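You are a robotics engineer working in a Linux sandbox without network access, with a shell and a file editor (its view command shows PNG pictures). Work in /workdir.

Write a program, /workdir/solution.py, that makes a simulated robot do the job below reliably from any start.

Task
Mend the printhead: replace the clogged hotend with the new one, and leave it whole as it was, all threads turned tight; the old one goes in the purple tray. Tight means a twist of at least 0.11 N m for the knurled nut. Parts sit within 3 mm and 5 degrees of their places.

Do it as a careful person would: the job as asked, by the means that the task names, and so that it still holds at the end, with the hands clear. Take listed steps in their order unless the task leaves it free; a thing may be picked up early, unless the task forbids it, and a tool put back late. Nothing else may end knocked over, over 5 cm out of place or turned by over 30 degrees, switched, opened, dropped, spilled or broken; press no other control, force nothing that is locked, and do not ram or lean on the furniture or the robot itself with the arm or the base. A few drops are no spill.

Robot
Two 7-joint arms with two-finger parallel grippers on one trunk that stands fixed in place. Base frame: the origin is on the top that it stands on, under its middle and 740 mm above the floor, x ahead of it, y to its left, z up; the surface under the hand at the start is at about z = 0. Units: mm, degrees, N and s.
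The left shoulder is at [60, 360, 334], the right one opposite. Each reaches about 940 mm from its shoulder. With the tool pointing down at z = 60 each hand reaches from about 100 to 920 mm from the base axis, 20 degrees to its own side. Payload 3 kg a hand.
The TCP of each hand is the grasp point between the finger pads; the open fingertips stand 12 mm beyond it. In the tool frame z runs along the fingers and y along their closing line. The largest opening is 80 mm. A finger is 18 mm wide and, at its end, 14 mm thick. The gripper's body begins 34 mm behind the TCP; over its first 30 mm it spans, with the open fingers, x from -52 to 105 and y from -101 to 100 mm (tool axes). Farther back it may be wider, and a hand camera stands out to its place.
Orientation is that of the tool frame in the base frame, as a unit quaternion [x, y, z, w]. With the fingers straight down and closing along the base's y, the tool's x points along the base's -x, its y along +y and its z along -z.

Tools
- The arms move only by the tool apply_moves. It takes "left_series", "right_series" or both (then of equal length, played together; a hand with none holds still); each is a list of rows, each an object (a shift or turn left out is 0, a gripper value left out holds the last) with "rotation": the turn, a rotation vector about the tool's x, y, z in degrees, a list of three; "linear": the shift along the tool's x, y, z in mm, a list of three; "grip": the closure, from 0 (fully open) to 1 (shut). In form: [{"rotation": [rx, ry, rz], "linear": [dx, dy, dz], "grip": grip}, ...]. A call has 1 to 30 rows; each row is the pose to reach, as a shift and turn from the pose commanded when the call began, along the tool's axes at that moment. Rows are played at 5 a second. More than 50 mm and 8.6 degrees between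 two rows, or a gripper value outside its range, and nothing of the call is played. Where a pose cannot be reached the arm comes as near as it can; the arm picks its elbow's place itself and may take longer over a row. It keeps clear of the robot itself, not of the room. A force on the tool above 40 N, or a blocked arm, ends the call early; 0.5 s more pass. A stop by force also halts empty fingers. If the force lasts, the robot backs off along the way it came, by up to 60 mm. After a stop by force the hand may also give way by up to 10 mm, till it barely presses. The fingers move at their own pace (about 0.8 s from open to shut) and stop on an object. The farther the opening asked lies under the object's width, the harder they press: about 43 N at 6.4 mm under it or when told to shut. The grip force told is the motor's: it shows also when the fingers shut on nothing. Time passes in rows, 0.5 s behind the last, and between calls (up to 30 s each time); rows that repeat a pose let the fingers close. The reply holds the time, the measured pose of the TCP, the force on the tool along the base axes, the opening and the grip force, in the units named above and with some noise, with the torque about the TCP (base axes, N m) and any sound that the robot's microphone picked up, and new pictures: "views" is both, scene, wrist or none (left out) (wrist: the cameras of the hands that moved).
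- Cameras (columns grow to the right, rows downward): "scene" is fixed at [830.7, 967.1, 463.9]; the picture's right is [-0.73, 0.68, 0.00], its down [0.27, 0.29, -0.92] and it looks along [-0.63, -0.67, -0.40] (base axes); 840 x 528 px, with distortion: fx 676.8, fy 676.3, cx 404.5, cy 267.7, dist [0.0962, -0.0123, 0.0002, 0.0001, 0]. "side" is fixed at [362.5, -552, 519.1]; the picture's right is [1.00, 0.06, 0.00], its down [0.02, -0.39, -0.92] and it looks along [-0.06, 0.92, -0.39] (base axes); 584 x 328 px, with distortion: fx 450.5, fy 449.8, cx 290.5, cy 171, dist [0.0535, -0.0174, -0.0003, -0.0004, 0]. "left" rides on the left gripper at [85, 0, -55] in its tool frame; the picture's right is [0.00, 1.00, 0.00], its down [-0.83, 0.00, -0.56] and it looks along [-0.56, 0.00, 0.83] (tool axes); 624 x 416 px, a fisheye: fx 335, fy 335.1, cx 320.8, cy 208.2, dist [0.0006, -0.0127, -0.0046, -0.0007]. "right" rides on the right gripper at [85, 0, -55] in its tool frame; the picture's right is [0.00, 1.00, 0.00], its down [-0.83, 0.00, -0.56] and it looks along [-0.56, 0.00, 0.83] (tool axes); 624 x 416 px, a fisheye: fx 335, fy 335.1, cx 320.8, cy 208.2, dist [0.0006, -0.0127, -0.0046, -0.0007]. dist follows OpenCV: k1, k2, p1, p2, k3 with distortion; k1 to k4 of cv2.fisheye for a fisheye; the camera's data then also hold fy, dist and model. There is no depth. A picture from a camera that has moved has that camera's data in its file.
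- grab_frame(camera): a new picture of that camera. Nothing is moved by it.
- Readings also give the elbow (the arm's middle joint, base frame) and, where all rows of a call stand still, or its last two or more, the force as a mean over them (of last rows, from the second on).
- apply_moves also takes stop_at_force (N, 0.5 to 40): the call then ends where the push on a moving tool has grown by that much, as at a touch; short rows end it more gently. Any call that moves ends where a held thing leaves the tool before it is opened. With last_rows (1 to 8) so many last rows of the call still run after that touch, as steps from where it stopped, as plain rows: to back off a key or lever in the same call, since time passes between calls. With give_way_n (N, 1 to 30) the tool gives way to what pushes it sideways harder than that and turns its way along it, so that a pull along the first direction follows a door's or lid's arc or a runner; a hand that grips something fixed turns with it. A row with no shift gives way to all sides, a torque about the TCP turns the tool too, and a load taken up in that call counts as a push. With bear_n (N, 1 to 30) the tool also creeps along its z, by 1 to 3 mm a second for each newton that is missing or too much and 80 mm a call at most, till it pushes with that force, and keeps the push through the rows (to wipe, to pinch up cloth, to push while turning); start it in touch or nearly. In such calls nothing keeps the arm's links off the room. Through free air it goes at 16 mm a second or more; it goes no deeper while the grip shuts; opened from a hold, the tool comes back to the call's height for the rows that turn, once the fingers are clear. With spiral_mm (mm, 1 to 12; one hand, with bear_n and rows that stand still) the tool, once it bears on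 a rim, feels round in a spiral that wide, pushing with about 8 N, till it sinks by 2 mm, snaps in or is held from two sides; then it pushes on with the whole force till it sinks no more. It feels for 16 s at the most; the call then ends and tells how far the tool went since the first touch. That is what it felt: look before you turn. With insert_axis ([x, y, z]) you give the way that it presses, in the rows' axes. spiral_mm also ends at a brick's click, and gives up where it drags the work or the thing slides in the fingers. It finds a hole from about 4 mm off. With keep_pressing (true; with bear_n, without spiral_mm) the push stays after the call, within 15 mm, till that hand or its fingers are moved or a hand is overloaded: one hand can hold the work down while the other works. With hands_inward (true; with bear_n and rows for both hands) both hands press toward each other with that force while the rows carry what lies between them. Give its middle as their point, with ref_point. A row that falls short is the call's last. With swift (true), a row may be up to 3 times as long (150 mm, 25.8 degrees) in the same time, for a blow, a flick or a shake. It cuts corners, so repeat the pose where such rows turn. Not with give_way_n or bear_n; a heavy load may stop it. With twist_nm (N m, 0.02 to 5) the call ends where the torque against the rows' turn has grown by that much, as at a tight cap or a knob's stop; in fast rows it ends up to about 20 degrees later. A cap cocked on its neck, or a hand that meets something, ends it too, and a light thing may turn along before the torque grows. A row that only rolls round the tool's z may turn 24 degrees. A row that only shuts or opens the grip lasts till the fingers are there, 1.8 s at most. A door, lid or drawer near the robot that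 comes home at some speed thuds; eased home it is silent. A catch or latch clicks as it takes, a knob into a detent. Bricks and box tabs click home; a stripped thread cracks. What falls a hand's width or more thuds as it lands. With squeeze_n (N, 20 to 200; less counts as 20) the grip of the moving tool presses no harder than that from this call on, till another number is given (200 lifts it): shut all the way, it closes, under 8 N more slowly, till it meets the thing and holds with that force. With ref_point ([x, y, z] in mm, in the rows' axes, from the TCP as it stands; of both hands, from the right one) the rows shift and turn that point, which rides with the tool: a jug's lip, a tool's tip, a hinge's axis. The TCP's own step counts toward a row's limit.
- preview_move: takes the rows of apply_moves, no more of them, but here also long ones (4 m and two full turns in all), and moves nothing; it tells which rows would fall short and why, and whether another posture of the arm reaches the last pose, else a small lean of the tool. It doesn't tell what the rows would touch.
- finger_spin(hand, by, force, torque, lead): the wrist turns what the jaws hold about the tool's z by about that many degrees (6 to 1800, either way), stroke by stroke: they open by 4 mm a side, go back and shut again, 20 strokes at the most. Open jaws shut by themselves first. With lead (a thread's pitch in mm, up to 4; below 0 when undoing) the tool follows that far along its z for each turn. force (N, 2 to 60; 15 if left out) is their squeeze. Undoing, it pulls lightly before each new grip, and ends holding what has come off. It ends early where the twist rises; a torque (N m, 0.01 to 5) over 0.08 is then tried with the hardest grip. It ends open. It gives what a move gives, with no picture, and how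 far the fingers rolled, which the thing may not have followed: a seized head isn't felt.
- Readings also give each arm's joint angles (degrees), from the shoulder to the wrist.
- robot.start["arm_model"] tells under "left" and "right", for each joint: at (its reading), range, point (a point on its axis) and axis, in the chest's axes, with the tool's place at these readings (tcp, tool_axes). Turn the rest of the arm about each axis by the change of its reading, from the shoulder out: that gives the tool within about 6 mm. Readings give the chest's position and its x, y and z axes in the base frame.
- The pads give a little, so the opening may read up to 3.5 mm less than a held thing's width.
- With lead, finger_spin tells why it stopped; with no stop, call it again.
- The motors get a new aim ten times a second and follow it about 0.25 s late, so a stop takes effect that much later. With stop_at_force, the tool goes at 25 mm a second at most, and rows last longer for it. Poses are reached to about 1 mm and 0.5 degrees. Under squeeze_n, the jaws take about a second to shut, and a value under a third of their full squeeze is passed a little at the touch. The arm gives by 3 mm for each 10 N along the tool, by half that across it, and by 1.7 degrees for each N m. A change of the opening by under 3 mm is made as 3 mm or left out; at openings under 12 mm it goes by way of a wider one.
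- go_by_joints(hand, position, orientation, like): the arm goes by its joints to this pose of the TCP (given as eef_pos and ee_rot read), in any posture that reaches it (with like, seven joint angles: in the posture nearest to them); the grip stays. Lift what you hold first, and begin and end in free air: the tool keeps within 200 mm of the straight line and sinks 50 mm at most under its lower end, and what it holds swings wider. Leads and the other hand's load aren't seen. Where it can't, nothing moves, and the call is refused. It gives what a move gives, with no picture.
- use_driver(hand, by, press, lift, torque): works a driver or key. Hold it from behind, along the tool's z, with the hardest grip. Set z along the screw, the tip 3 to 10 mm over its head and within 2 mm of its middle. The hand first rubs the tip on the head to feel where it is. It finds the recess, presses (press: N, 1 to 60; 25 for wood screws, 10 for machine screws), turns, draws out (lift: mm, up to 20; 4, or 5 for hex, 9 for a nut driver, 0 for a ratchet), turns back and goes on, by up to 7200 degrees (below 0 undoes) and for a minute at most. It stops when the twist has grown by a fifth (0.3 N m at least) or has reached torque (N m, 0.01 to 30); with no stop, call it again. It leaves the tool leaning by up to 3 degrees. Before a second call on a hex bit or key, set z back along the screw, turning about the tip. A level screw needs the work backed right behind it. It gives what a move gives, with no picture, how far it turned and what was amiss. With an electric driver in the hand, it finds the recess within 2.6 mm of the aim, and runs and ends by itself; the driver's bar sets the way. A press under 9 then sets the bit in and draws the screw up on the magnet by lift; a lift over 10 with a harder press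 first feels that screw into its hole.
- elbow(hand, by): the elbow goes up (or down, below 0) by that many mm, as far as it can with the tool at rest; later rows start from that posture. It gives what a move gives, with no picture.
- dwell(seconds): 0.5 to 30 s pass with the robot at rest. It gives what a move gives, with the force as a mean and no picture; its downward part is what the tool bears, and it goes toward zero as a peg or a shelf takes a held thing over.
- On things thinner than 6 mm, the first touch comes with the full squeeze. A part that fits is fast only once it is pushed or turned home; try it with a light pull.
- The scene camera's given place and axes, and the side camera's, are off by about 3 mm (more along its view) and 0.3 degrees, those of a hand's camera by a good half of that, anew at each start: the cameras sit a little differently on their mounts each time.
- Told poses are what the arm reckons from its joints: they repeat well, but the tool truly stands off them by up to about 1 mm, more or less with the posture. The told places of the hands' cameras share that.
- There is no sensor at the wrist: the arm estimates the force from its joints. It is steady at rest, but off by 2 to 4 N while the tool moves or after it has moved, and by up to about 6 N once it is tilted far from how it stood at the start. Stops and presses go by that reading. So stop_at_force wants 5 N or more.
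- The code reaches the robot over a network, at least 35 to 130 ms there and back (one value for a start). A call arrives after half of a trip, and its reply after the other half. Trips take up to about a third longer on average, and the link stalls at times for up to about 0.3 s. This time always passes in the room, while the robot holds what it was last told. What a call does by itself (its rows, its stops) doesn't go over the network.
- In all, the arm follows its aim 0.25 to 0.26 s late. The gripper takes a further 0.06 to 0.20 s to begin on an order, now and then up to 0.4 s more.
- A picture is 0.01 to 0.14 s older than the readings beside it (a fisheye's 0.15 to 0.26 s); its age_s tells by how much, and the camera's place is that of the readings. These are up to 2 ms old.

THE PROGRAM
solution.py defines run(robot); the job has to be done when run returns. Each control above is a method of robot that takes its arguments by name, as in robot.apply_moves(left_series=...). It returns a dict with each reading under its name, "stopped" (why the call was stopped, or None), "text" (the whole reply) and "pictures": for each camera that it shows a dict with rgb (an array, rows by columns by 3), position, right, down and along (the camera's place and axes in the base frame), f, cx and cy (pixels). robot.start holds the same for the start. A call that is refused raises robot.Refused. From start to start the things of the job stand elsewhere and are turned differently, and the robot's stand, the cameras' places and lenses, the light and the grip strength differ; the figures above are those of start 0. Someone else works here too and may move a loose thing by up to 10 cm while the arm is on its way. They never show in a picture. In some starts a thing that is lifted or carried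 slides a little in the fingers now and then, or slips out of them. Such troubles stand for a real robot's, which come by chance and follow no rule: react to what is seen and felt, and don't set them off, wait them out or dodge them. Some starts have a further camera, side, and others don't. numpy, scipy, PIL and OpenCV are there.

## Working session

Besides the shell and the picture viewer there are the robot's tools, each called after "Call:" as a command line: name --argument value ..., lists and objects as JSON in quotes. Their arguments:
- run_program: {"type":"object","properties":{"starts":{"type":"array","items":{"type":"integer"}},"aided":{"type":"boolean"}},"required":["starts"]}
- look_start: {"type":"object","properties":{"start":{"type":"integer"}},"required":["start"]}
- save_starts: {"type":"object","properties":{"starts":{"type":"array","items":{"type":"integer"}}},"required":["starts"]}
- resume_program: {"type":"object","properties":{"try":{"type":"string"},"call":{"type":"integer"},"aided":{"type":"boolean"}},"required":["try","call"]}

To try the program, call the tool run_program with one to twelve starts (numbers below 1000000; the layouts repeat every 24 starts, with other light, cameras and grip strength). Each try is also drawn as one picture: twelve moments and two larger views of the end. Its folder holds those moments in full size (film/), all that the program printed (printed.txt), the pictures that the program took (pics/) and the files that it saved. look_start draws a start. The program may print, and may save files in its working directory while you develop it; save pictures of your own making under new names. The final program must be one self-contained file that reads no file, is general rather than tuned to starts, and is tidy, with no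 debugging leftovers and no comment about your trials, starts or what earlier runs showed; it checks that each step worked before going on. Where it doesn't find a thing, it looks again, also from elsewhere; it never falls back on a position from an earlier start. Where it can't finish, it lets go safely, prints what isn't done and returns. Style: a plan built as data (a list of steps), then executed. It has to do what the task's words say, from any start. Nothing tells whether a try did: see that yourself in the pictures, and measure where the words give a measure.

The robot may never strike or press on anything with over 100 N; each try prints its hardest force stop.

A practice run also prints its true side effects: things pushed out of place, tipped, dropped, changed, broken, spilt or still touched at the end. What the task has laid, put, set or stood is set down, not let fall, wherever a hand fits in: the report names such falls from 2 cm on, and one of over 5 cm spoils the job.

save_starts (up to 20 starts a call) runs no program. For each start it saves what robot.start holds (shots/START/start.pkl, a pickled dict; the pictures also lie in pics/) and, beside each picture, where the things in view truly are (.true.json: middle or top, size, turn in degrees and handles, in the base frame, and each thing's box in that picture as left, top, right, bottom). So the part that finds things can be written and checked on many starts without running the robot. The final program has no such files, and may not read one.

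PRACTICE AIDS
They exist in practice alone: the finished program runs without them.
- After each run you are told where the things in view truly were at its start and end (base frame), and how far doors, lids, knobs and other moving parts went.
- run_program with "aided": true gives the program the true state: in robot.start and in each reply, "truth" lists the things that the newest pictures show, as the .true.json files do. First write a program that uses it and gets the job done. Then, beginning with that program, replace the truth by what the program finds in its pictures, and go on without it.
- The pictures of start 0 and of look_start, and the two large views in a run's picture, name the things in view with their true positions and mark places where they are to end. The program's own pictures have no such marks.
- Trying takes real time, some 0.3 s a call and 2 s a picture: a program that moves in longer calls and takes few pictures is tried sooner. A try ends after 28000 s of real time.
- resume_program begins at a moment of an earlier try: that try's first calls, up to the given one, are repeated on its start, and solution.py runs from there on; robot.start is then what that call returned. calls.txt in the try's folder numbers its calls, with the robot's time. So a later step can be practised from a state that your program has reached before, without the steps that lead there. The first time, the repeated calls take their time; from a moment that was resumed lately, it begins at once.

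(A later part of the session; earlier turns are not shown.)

```bash
cd /workdir; for s in 4 28 52 76; do echo == $s; grep -v "err" runs/007_start$s/log.txt | tail -n +4 | sed -E 's/\[ *5[0-9.]+ +-3[0-9.]+ +([0-9.]+) *\]/z\1/; s/q \[.*, (-?[0-9]+)\]/j7 \1/' | awk '{ if ($0 ~ /^ +\[\(/) {gsub(/ +/," "); print} else {printf "%s", substr($0,1,260)} }' | sed -E 's/ +/ /g; s/\(([-0-9.]+), [0-9]+, ([0-9.]+), ([-0-9.]+), ([0-9.]+)\)/(\1 @\2,\3)/g; s/\.0//g' ; done
```

```text
== 4
 [(118 @551,-374), (118 @581,-336)]
 5.8 8s grip 15 z105.5 F [ 2.4 0.6 -0.2] M [0.21, -07, 01] w 17.4 19.8 j7 -18 7.1 17s roll -3 z105.5 F [-1. 1.2 0.7] M [-0.19, -0.14, 0.2] w 17.3 20.2 j7 -20 [(118 @551,-374), (118 @581,-336)]
 8.3 15s roll -3 z105.5 F [-1. 0.2 1.3] M [03, -0.18, -06] w 17.3 19.7 j7 -23 [(118 @551,-374), (118 @581,-336)]
 9.5 14s roll -3 z105.5 F [ 0.2 -0.3 0.9] M [0.17, -0.19, 0.11] w 17.1 18.7 j7 -26 [(118 @551,-374), (118 @581,-336)]
 10.7 14s roll -3 z105.4 F [ 0.4 -0.2 0.8] M [02, 06, -09] w 17.1 18.2 j7 -29 [(118 @551,-374), (118 @581,-336)]
 11.9 17s roll -3 z105.4 F [ 0.3 -0.8 0.8] M [0.17, 0, 01] w 17.1 18.6 j7 -31 [(118 @551,-374), (118 @581,-336)]
 13.1 16s roll -3 z105.4 F [ 1.6 -4.3 0.8] M [0.19, 06, -09] w 17.1 18.2 j7 -34 [(118 @551,-374), (120 @581,-336)]
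 14.1 15s roll -30 z105.5 F [ 1.2 -3.3 0.5] M [0.17, -07, -0.1] w 17.1 19 j7 -62 [(118 @551,-374), (151 @581,-336)]
 14.9 10s roll 20 z105.4 F [-0.2 -3. -0.1] M [0.17, -02, -01] w 17.1 18.4 j7 -44 [(118 @551,-374), (131 @581,-336)]
 16.2 13s roll 4 z105.4 F [ 0.4 -4.8 0.3] M [0.11, -0.19, -0.12] w 17.1 18 j7 -40 [(118 @551,-374), (128 @581,-336)]
 17.4 16s roll 4 z105.4 F [ 0.1 -1.5 0.5] M [0.25, -07, 0.15] w 17.1 18.6 j7 -37 [(118 @551,-374), (124 @581,-336)]
 18.6 13s roll 4 z105.4 F [0.2 0. 0.2] M [0.15, 0.13, 03] w 17.1 18.3 j7 -33 [(118 @551,-374), (120 @581,-336)]
 19.8 12s roll 4 z105.4 F [-0.5 -0.3 -0.2] M [0.12, -02, 0.11] w 17.1 18.3 j7 -29 [(118 @551,-374), (117 @581,-336)]
 21 15s roll 4 z105.4 F [-1. 1.2 -0.6] M [-0.19, -0.22, 04] w 17.1 17.7 j7 -26 [(118 @551,-374), (113 @581,-336)]
 22.2 16s roll 4 z105.4 F [-0.5 0.2 -0.2] M [0.25, -0.14, 08] w 17.1 19 j7 -22 [(118 @551,-374), (110 @581,-336)]
 23.4 17s roll 4 z105.4 F [ 0.2 0. -0.4] M [-01, -0.12, 0.16] w 17.1 17.8 j7 -18 [(118 @551,-374), (107 @581,-336)]
 24.6 17s roll 4 z105.3 F [-1.1 -0.6 0.4] M [06, -0.25, 0.11] w 17.2 18.9 j7 -15 [(118 @551,-374), (107 @581,-336)]
 25.9 16s roll 4 z105.3 F [ 0.5 -0.4 0. ] M [06, -0.13, -03] w 17.3 20 j7 -11 [(118 @551,-374), (107 @581,-336)]
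 27.1 15s roll 4 z105.3 F [-1.6 -0.4 0.6] M [0.34, 05, 0.12] w 17.4 19.5 j7 -7 [(118 @551,-374), (107 @581,-336)]
 28.3 15s roll 4 z105.3 F [-0.4 -0.4 0.6] M [0.1, -03, -04] w 17.3 19.6 j7 -4 [(118 @551,-374), (107 @581,-336)]
 29.5 15s roll 4 z105.3 F [-0.5 0.8 0.1] M [-0.13, -0.13, -0.17] w 17.1 18.9 j7 0 [(118 @551,-374), (107 @581,-336)]
 30.7 17s roll 4 z105.3 F [-1.2 0.4 0.1] M [0.22, -0.31, -09] w 17.1 17.6 j7 4 [(118 @551,-374), (107 @581,-336)]
 31.9 16s roll 4 z105.2 F [-0.6 -0.5 0.3] M [0.17, -0.1, -03] w 17.1 17.6 j7 7 [(118 @551,-374), (107 @581,-336)]
 33.1 12s roll 4 z105.2 F [-0.3 -0.4 -0.4] M [0.26, -0.21, 02] w 17.1 18.5 j7 11 [(118 @551,-374), (106 @581,-336)]
 34.3 11s roll 4 z105.2 F [-1.1 -1.3 -0.4] M [0.1, -08, -03] w 17.3 19.5 j7 15 [(118 @551,-374), (106 @581,-336)]
 35.5 13s roll 4 z105.2 F [-0.9 -1.1 -0.5] M [06, -0.11, 08] w 17.3 19.4 j7 18 [(118 @551,-374), (106 @581,-336)]
 36.7 14s roll 4 z105.2 F [-1.1 -0.5 -0.6] M [0.27, -0.1, -07] w 17.3 20 j7 22 [(118 @551,-374), (106 @581,-336)]
 37.9 15s roll 4 z105.2 F [-0.7 -0.5 -0.3] M [0.14, -09, -02] w 17.3 19.7 j7 26 [(118 @551,-374), (106 @581,-336)]
 39.1 13s roll 4 z105.1 F [-1.6 -1.1 -0.3] M [0.23, -0.22, 05] w 17.1 18.6 j7 30 [(118 @551,-374), (106 @581,-336)]
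 40.3 16s roll 4 z105.1 F [ 0.9 0.4 -0.8] M [0.1, -0.16, -09] w 17.1 18.9 j7 33 [(118 @551,-374), (106 @581,-336)]
 41.6 14s roll 4 z105.3 F [-2. 1.6 -0.8] M [0.3, -0.38, -05] w 17.1 18.4 j7 37 [(118 @551,-374), (106 @581,-336)]
== 28
 [(118 @551,-374), (118 @581,-336)]
 7.7 32s roll -100 z105.3 F [ 5.4 -1.6 1.4] M [0.15, -0.11, -06] w 17.2 17.7 j7 -113 [(118 @551,-374), (-158 @581,-336)]
 9.7 14s grip 26 z105.3 F [-0.3 -0.1 1.3] M [0.13, -0.12, -04] w 26.1 0 j7 -113 19.9 99s spin 0.15 z105.4 F [ 1. -0.2 1.2] M [09, -04, 0.15] w 27.4 0.1 j7 71 fingers rolled: 200 strokes: 2 [(118 @551,-374), (106 @581,-336)]
 46.4 207s spin 0.15 z105.2 F [-1.3 -1. -0.7] M [0.2, -0.23, 07] w 28.1 0.2 j7 -26 fingers rolled: 131 strokes: 3 stopped: the twist at the wrist rose to the torque asked for [(119 @551,-373), (106 @580,-334)]
 55.3 84s spin 0.22 z105.2 F [ 0.2 -0.1 2. ] M [06, -09, -06] w 28.1 0.1 j7 59 fingers rolled: 90 strokes: 2 [(119 @551,-373), (105 @580,-334)]
 70 119s spin 0.30 z105.2 F [0.9 0.1 0.4] M [01, 0, 0.18] w 28.1 0.1 j7 86 fingers rolled: 90 strokes: 2 [(119 @551,-373), (105 @580,-334)]
== 52
 [(118 @551,-374), (118 @581,-336)]
 6.9 22s roll -100 z105.9 F [ 1.5 -0.4 1.5] M [03, 0.26, -0.1] w 17.2 17.3 j7 -115 [(118 @551,-374), (-143 @581,-336)]
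 7.8 13s roll 150 z105.9 F [ 2.3 -0.9 1.4] M [-02, 0.32, 0] w 17.2 17.3 j7 -112 stopped in row 2 (right hand): the torque grew by the amount asked; the commanded pose is now the measured one [(118 @551,-374), (-147 @581,-336)]
 13.5 65s roll 40 z105.9 F [ 1.4 -1.9 2.8] M [-07, 0.18, 07] w 17.2 17.5 j7 -75 stopped in row 20 (right hand): the torque grew by the amount asked; the commanded pose is now the measured one [(118 @551,-374), (174 @581,-336)]
 14.5 10s grip 26 z105.9 F [ 1.4 -1.6 2.3] M [-06, 0.13, 07] w 26.4 0.1 j7 -75 [(118 @551,-374), (174 @581,-336)]
 16.1 4s roll -100 z105.9 F [ 3.2 -0.3 0.3] M [-08, 0.35, -03] w 26.4 0.1 j7 -166 [(118 @551,-374), (174 @581,-336)]
 17.3 10s grip 15 z105.8 F [ 3.9 -1.1 0.1] M [05, 0.51, -05] w 17 17.1 j7 -166 23.6 73s roll 60 z105.8 F [ 2. -1.8 0.4] M [0.2, 0.14, -03] w 17 17.5 j7 -127 stopped in row 23 (right hand): the torque grew by the amount asked; the commanded pose is now the measured one [(118 @551,-374), (129 @581,-336)]
 25.1 10s grip 26 z105.7 F [ 1.8 -1.8 0.5] M [0.23, 0.16, -01] w 26 0.1 j7 -127 [(118 @551,-374), (129 @581,-336)]
 26.3 13s grip 15 z105.7 F [ 2.4 -1.4 0.4] M [0.26, 08, 04] w 17 17.8 j7 -127 27.1 13s roll -60 z105.7 F [ 1.2 -2.8 0.7] M [0.17, 0.21, -02] w 17 17.9 j7 -128 stopped in row 2 (right hand): the torque grew by the amount asked; the commanded pose is now the measured one [(118 @551,-374), (129 @581,-336)]
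 30.7 52s roll -30 z105.7 F [ 1.7 -1.1 2. ] M [07, 0.2, -06] w 17 18 j7 -155 [(118 @551,-374), (158 @581,-336)]
== 76
 [(118 @551,-374), (118 @581,-336)]
 7 24s roll -100 z105.5 F [ 3. -1.3 -0.4] M [0.13, -0.26, 0.19] w 17 18.4 j7 -109 [(118 @551,-374), (-157 @581,-335)]
 8.4 22s roll 80 z105.2 F [-0.9 1. 0. ] M [-01, -0.16, 0] w 17 18.1 j7 -36 [(118 @551,-374), (123 @581,-335)]
 9.7 18s grip 12 z105.2 F [-0.7 0.9 -0.4] M [-0.15, -0.25, -06] w 16.8 24.2 j7 -36 10.8 14s roll 10 z104.3 F [-7.3 0.2 14.6] M [-03, -0.24, -04] w 17 24.4 j7 -28 [(118 @551,-374), (117 @581,-335)]
 11.9 29s roll 10 z104.2 F [-6.7 1.2 9.5] M [-09, -0.28, 0.13] w 16.8 24.3 j7 -18 [(118 @551,-374), (107 @581,-335)]
 12.9 58s roll 10 z104.2 F [-7.1 -0.2 11.6] M [-0.12, -0.15, -01] w 16.8 24.7 j7 -9 [(118 @551,-374), (97 @581,-335)]
 13.9 60s roll 10 z104.2 F [-5.3 3.1 9.6] M [-0.29, -0.11, 05] w 17 24.2 j7 0 [(118 @551,-374), (90 @581,-335)]
 15.1 71s roll 10 z104.1 F [-4. -1.1 8.6] M [-0.1, -0.36, 0.23] w 17.2 24.9 j7 9 [(118 @551,-374), (86 @581,-335)]
 16.1 57s roll 10 z104.3 F [-1.7 0.6 13.5] M [-0.17, -0.2, 08] w 17.2 24.9 j7 18 [(118 @551,-374), (84 @581,-336)]
 17.2 55s roll 10 z104.3 F [ 2.4 -2.6 9.7] M [-0.26, -0.19, 0.15] w 17 24 j7 27 [(118 @551,-374), (84 @581,-335)]
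 18.4 60s roll 10 z104.3 F [ 2.3 -3.5 10.4] M [-0.19, 0, 0.11] w 17.2 25.1 j7 36 [(118 @551,-374), (83 @581,-335)]
 19.8 66s grip 26 z104.2 F [-1.6 0.4 -2.4] M [-08, -0.15, -0.13] w 26 0.1 j7 36 [(118 @551,-374), (83 @581,-335)]
```

```bash
cd /workdir; ls; ls dev runs; cat dev/base.py; cat dev/cam.py; cat dev/shots.py
```

```text
__pycache__
dev
pics
runs
shots
solution.py
start0
dev:
base.py
cam.py
e1.py
e2.py
e3.py
e4.py
e5.py
mont.py
shots.py

runs:
003_start0
004_start4
005_start0
005_start1
005_start12
005_start16
005_start18
005_start2
005_start20
005_start3
005_start5
005_start6
005_start7
005_start8
006_start28
006_start4
006_start52
006_start76
007_start28
007_start4
007_start52
007_start76
import numpy as np, cv2, json, pickle, time, os
from scipy.spatial.transform import Rotation as Rot
START = int(os.getcwd().split('start')[-1].split('_')[0]) if 'start' in os.getcwd() else -1
LOG = open('log.txt', 'a')
def log(*a):
    print(*a, file=LOG, flush=True)
def rz(a): return Rot.from_euler('z', a, degrees=True).as_matrix()
def ry(a): return Rot.from_euler('y', a, degrees=True).as_matrix()
def rx(a): return Rot.from_euler('x', a, degrees=True).as_matrix()
def down(yaw, tilt=0.0):
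    """tool pointing down; yaw 0: tool x = -base x. tilt about tool y"""
    return rz(yaw) @ np.diag([-1., 1., -1.]) @ ry(tilt)
def tr(rep, *names):
    return [(x['name'], x.get('centre'), x.get('yaw'), x.get('tilt')) for x in rep.get('truth', []) if x['name'] in names]
OFF = {'head carriage': 24, 'neck clamp': 20, 'cooling duct': -29, 'fan shroud': 0, 'head fan': 0, 'fan grille': 0, 'clogged hotend': -3.5}
def head(rep):
    T = rep['truth']; c = [t for t in T if t['name'] == 'head carriage'][0]
    H = rz(c['yaw']); O = np.array(c['centre']) - H @ [0, OFF['head carriage'], 0]
    os_ = [np.array(t['centre']) - H @ [0, OFF[t['name']], 0] for t in T if t['name'] in OFF]
    os_ = [o for o in os_ if np.hypot(*(o - O)[:2]) < 1.5]
    O = np.mean(os_, 0); O[2] = 0
    return O, H, c['yaw']

class Arm:
    def __init__(s, robot, hand):
        s.r, s.h = robot, hand; s.t = time.time(); s.n = 0
        s.take(robot.start, 'start')
    def take(s, rep, what=''):
        s.rep = rep; s.n += 1
        s.p = np.array(rep[s.h + '_eef_pos'], float)
        s.R = Rot.from_quat(rep[s.h + '_ee_rot']).as_matrix()
        s.F = np.array(rep[s.h + '_contact_force'], float)
        s.w = rep[s.h + '_grip_width']; s.q = np.array(rep[s.h + '_joint angles'])
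        t = time.time()
        extra = [l for l in rep['text'].split('\n') if not l.startswith(('left_', 'right_', 'chest', 'clock', 'left joints', 'right joints'))]
        log('%6.1f %4.0fs %-10s' % (rep['clock'], t - s.t, what), s.p, 'F', s.F, 'M', rep[s.h + '_moment'], 'w', s.w, rep[s.h + '_grip_force'], 'q', s.q.round().astype(int).tolist(), *extra); s.t = t
        return rep
    def rows(s, rows, what='rows', **kw):
        return s.take(s.r.apply_moves(**{s.h + '_series': rows}, **kw), what)
    def go(s, p=None, R=None, grip=None, step=40., hold=0, via=(), what='go', **kw):
        p = s.p if p is None else np.array(p, float); R = s.R if R is None else R
        pts = []; a, A = s.p, s.R
        for b, B in list(via) + [(p, R)]:
            b = np.array(b, float); rv = Rot.from_matrix(A.T @ B).as_rotvec(degrees=True)
            n = max(1, int(np.ceil(max(np.linalg.norm(b - a) / step, np.linalg.norm(rv) / 8.3))))
            pts += [(a + (b - a) * k / n, A @ Rot.from_rotvec(rv * k / n, degrees=True).as_matrix()) for k in range(1, n + 1)]
            a, A = b, B
        pts += [pts[-1]] * hold
        while pts:
            rows = [{'linear': (s.R.T @ (q - s.p)).tolist(), 'rotation': Rot.from_matrix(s.R.T @ Q).as_rotvec(degrees=True).tolist()} for q, Q in pts[:30]]
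            pts = pts[30:]
            if grip is not None:
                for r in rows: r['grip'] = grip
            rep = s.rows(rows, what, **kw)
            if rep['stopped']: break
        log('        err', (s.p - p).round(2), Rot.from_matrix(R.T @ s.R).as_rotvec(degrees=True).round(2))
        return rep
    def width(s, w, **kw):
        return s.rows([{'grip': 1 - w / 80}], 'grip %.0f' % w, **kw)
    def snap(s, name='', cam=None):
        rep = s.r.grab_frame(camera=cam or s.h); pic = rep['pictures'][cam or s.h]
        pickle.dump(dict(pic=pic, p=s.p, R=s.R, w=s.w, q=s.q, truth=rep.get('truth'), name=name), open('shot_%s.pkl' % name, 'wb'))
        log('        snap', name)
        return rep
import numpy as np, cv2, json, pickle, glob
def load(path):
    d = json.load(open(path.replace('.png', '.json')))
    d['rgb'] = cv2.imread(path)[..., ::-1].copy()
    return d
def project(pic, P):
    A = np.array([pic['right'], pic['down'], pic['along']], float)
    c = (np.asarray(P, float) - np.array(pic['position'])) @ A.T
    x, y, z = c[..., 0], c[..., 1], c[..., 2]; k = pic['dist']
    r = np.hypot(x, y) + 1e-9
    if pic['model'] == 'fisheye':
        t = np.arctan2(r, z); t2 = t * t
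        s = t * (1 + t2 * (k[0] + t2 * (k[1] + t2 * (k[2] + t2 * k[3])))) / r
        u, v = x * s, y * s; ok = t < 1.15
    else:
        zz = np.maximum(z, 1e-6); a, b = x / zz, y / zz; r2 = a * a + b * b
        s = 1 + r2 * (k[0] + r2 * (k[1] + r2 * k[4]))
        u = a * s + 2 * k[2] * a * b + k[3] * (r2 + 2 * a * a); v = b * s + k[2] * (r2 + 2 * b * b) + 2 * k[3] * a * b
        ok = (z > 0) & (r2 < 1.2)
    return np.stack([np.where(ok, u * pic['f'] + pic['cx'], -1e4), np.where(ok, v * pic['fy'] + pic['cy'], -1e4)], -1)
def ortho(pic, x0, x1, y0, y1, res, z=0.):
    X, Y = np.meshgrid(np.arange(x1, x0, -res), np.arange(y1, y0, -res), indexing='ij')
    uv = project(pic, np.stack([X, Y, np.full_like(X, z, dtype=float)], -1)).astype(np.float32)
    return cv2.remap(pic['rgb'], uv[..., 0], uv[..., 1], cv2.INTER_LINEAR)
def truth(s):
    things = {}
    for f in sorted(glob.glob(f'/workdir/shots/{s % 24}/pics/*.true.json')):
        for t in json.load(open(f))['things']:
            things[(t['name'], tuple(t.get('centre', t.get('top', []))))] = t
    return list(things.values())
import sys,pickle,cv2,numpy as np
def shot(run,name): return pickle.load(open(f'/workdir/runs/{run}/shot_{name}.pkl','rb'))
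def sheet(ims,names,cols,out='/tmp/m.png'):
    ims=[np.ascontiguousarray(i) for i in ims]
    for i,n in zip(ims,names): cv2.putText(i,str(n),(4,16),0,0.55,(255,255,0),1)
    h=max(i.shape[0] for i in ims); w=max(i.shape[1] for i in ims)
    W=np.zeros((h*((len(ims)+cols-1)//cols),w*cols,3),np.uint8)
    for k,i in enumerate(ims): W[k//cols*h:k//cols*h+i.shape[0],k%cols*w:k%cols*w+i.shape[1]]=i
    cv2.imwrite(out,W[...,::-1])
def gam(im,g=0.65): return (255*(im/255.)**g).astype(np.uint8)
if __name__=='__main__':
    run,cols,sc,crop=sys.argv[1:5]; x0,y0,x1,y1=map(int,crop.split(','))
    names=sys.argv[5:]
    ims=[cv2.resize(gam(shot(n.split(':')[0] if ':' in n else run,n.split(':')[-1])['pic']['rgb'][y0:y1,x0:x1]),None,fx=float(sc),fy=float(sc),interpolation=cv2.INTER_CUBIC) for n in names]
    sheet(ims,names,int(cols))
```

```bash
cd /workdir; ls shots/0 shots/0/pics; cat shots/0/pics/*scene*.true.json | head -150; ls runs/006_start4 runs/005_start0 runs/005_start0/pics
```

```text
shots/0:
pics
start.pkl

shots/0/pics:
000_left.json
000_left.png
000_left.true.json
000_right.json
000_right.png
000_right.true.json
000_scene.json
000_scene.png
000_scene.true.json
000_side.json
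000_side.png
000_side.true.json
{"time_s": 0.0, "things": [{"name": "head carriage", "centre": [350.0, 514.0, 51.0], "size": [116.0, 156.0, 101.0], "yaw": -69.0, "tilt": 0, "foot_top_z": [0.0, 101.0], "box": [364, 354, 507, 455]}, {"name": "new hotend", "centre": [226.0, 354.0, 11.0], "size": [22.0, 63.0, 22.0], "yaw": 117.0, "tilt": 0, "foot_top_z": [0.0, 22.0], "box": [409, 301, 432, 330]}, {"name": "neck clamp", "centre": [346.0, 513.0, 52.0], "size": [52.0, 12.0, 14.0], "yaw": -69.0, "tilt": 0, "foot_top_z": [45.0, 59.0], "box": [418, 355, 465, 377]}, {"name": "cooling duct", "centre": [300.0, 495.0, 52.0], "size": [52.0, 30.0, 14.0], "yaw": -69.0, "tilt": 0, "foot_top_z": [45.0, 59.0], "box": [467, 342, 480, 360]}, {"name": "fan shroud", "centre": [327.0, 505.0, 64.0], "size": [53.0, 53.0, 10.0], "yaw": -69.0, "tilt": 0, "foot_top_z": [59.0, 69.0], "box": [418, 337, 477, 367]}, {"name": "head fan", "centre": [327.0, 505.0, 76.0], "size": [50.0, 50.0, 15.0], "yaw": -69.0, "tilt": 0, "foot_top_z": [69.0, 84.0], "box": [421, 329, 476, 358]}, {"name": "fan grille", "centre": [327.0, 505.0, 88.0], "size": [50.0, 50.0, 8.0], "yaw": -69.0, "tilt": 0, "foot_top_z": [84.0, 92.0], "box": [421, 314, 476, 346]}, {"name": "knurled nut", "centre": [339.0, 531.0, 98.0], "size": [18.0, 18.0, 12.0], "yaw": -69.0, "tilt": 0, "foot_top_z": [92.0, 104.0], "box": [451, 324, 467, 340]}, {"name": "knurled nut", "centre": [316.0, 480.0, 98.0], "size": [18.0, 18.0, 12.0], "yaw": -69.0, "tilt": 0, "foot_top_z": [92.0, 104.0], "box": [432, 303, 448, 317]}, {"name": "clogged hotend", "centre": [324.0, 504.0, 45.0], "size": [22.0, 63.0, 22.0], "yaw": -69.0, "tilt": 0, "foot_top_z": [34.0, 56.0]}, {"name": "purple tray", "top": [81.0, 166.0, 4.0], "size": [134.0, 104.0], "yaw": -138.0}, {"name":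 "leaflet", "centre": [522.0, 178.0, 133.0], "size": [420.0, 193.0, 265.0], "yaw": -151.0, "tilt": 0, "foot_top_z": [0.0, 265.0], "box": [-39, 111, 304, 466]}, {"name": "leaflet", "centre": [793.0, -121.0, 133.0], "size": [420.0, 193.0, 265.0], "yaw": 45.0, "tilt": 0, "foot_top_z": [0.0, 265.0], "box": [-36, 251, -3, 319]}, {"name": "sun gear", "centre": [293.0, -18.0, 19.0], "size": [35.0, 34.0, 38.0], "yaw": -140.0, "tilt": 0, "foot_top_z": [0.0, 38.0]}]}runs/005_start0:
calls.txt
film
film.png
pics
printed.txt
solution.py

runs/005_start0/pics:
000_left.json
000_left.png
000_right.json
000_right.png
000_scene.json
000_scene.png
000_side.json
000_side.png
003_left.json
003_left.png
004_right.json
004_right.png
005_scene.json
005_scene.png

runs/006_start4:
calls.txt
film
film.png
log.txt
pics
printed.txt
shot_clamp_grip.pkl
shot_clamp_held.pkl
shot_clamp_lifted.pkl
shot_clamp_parked.pkl
shot_clamp_top.pkl
shot_duct_grip.pkl
shot_duct_held.pkl
shot_duct_lifted.pkl
shot_duct_parked.pkl
shot_duct_top.pkl
shot_duct_top2.pkl
shot_fan_grip.pkl
shot_fan_held.pkl
shot_fan_lifted.pkl
shot_fan_parked.pkl
shot_fan_top.pkl
shot_grille_grip.pkl
shot_grille_held.pkl
shot_grille_lifted.pkl
shot_grille_parked.pkl
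shot_grille_top.pkl
shot_h0.pkl
shot_h1.pkl
shot_h2.pkl
shot_hot0.pkl
shot_hot1.pkl
shot_hot2.pkl
shot_nut0_held.pkl
shot_nut0_lifted.pkl
shot_nut0_open.pkl
shot_nut0_parked.pkl
shot_nut0_undone.pkl
shot_nut1_held.pkl
shot_nut1_lifted.pkl
shot_nut1_open.pkl
shot_nut1_parked.pkl
shot_nut1_undone.pkl
shot_probe.pkl
shot_shroud_grip.pkl
shot_shroud_held.pkl
shot_shroud_lifted.pkl
shot_shroud_parked.pkl
shot_shroud_top.pkl
shot_shroud_top2.pkl
solution.py
```

```bash
cd /workdir; python3 dev/shots.py 006_start4 3 1 0,0,624,416 h0 h1 h2 nut0_held grille_top fan_top shroud_top2 duct_top2 hot0; cp /tmp/m.png /tmp/m1.png; python3 dev/shots.py 006_start4 3 1 0,0,624,416 hot1 hot2 grille_held fan_held shroud_held duct_held clamp_held clamp_parked duct_parked; cp /tmp/m.png /tmp/m2.png; cat dev/e4.py | head -120
```

```text
PARTS = ('head carriage', 'knurled nut', 'fan grille', 'head fan', 'fan shroud', 'neck clamp', 'cooling duct', 'clogged hotend', 'new hotend')
def run(robot):
    var = START // 24 % 4
    a = Arm(robot, 'right')
    O, H, yaw = head(robot.start)
    W = lambda x, y, z: O + H @ np.array([x, y, z], float)
    def relocate():
        nonlocal O, H, yaw
        O, H, yaw = head(a.rep); log('        head', O.round(1), yaw)
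    a.go(W(0, 0, 160), down(yaw - 90), via=[([381, -557, 360], a.R), (W(0, 0, 340), down(yaw - 90))]); a.snap('h0')
    a.go(W(0, 0, 150), down(yaw)); a.snap('h1')
    a.go(W(0, 0, 150), down(yaw + 70)); a.snap('h2')
    spots = iter([(500, -200), (545, -175), (480, -280), (600, -130), (520, -110), (740, -330), (680, -410)])
    def park(name, zt):
        x, y = next(spots); R = down(yaw - 90) if name[:3] != 'nut' else a.R
        a.go([x, y, zt + 25], R, via=[([x, y, a.p[2]], R)]); a.snap(name + '_held')
        log(tr(a.rep, *PARTS))
        a.go([x, y, zt + 0.3], step=15); a.width(min(80, a.w + 14))
        a.go([x, y, 70]); a.snap(name + '_parked'); log(tr(a.rep, *PARTS))
    for k, (nx, ny) in enumerate([(20, -20), (-20, 20)]):
        relocate()
        a.go(W(nx, ny, 130), grip=1 - 28 / 80, via=[([a.p[0], a.p[1], 130], a.R)])
        turn = 100 - a.q[6]; n = int(abs(turn) // 24) + 1
        a.rows([{'rotation': [0, 0, turn * (i + 1) / n]} for i in range(n)], 'wind')
        a.go(W(nx, ny, 105.5), step=15); a.snap('nut%d_open' % k)
        S = 288; z0 = 105.5
        for j in range(9):
            g = 1 - (15 if var % 2 == 0 else 16.5) / 80
            dz = -0.7 * S / 360
            rows = [{'grip': g}] + [{'rotation': [0, 0, -24 * i], 'linear': [0, 0, dz * i / 12]} for i in range(1, 13)]
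            if j < 8:
                rows += [dict(rows[-1], grip=1 - 25 / 80)]
                nb = 12 if var < 2 else 8
                rows += [{'rotation': [0, 0, -S + S * i / nb], 'linear': [0, 0, dz if j < 7 else 0]} for i in range(1, nb + 1)]
            try:
                a.rows(rows, 'stroke', swift=var >= 2)
            except robot.Refused as e:
                log('refused', e); print('refused', e); return
            log(tr(a.rep, 'knurled nut', 'head carriage'))
        a.snap('nut%d_undone' % k)
        a.go(a.p + [0, 0, 15], step=5, stop_at_force=6); log(tr(a.rep, 'knurled nut', 'head carriage')); a.snap('nut%d_lifted' % k)
        a.go(a.p + [0, 0, 10], down(yaw - 90))
        park('nut%d' % k, 13.5)
    for name, y, zb, zt, w in [('grille', 0, 84, 96.7, 50), ('fan', 0, 69, 82.5, 50), ('shroud', 0, 59, 71.8, 53), ('duct', -23, 45, 67.7, 52), ('clamp', 20, 45, 67.7, 52)]:
        relocate(); R = down(yaw - 90)
        a.go(W(0, y, 150), R, via=[([a.p[0], a.p[1], 150], a.R)], grip=1 - (w + 10) / 80); a.snap(name + '_top')
        if name in ('duct', 'shroud'):
            a.go(W(0, 0, 140), down(yaw + (0 if var % 2 else -180), 20 if var < 2 else 0)); a.snap(name + '_top2'); a.go(W(0, y, 150), R)
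        a.go(W(0, y, zt + 5)); a.go(W(0, y, zt - (3 if name == 'clamp' else 0)), step=3, stop_at_force=5)
        if a.rep['stopped']: a.go(W(0, y, zt))
        a.width(w - 4); a.snap(name + '_grip')
        a.go(W(0, y, zt + 101 - zb + 8), step=12, stop_at_force=10); a.snap(name + '_lifted')
        park(name, zt - zb)
    relocate()
    a.go(W(0, 0, 135), down(yaw - 90), via=[([a.p[0], a.p[1], 135], a.R)], grip=1 - 30 / 80); a.snap('hot0')
    a.go(W(0, -10, 125), down(yaw - 90, 25)); a.snap('hot1')
    a.go(W(0, 0, 125), down(yaw, 0)); a.snap('hot2')
    a.go(W(0, 0, 125), down(yaw - 90, 0))
    a.go(W(0, 0, 72)); a.go(W(0, 0, 52), step=2, stop_at_force=5); a.snap('probe'); log(tr(a.rep, *PARTS))
    a.go(W(0, 0, 125))
    print('done', a.rep['clock'])
```

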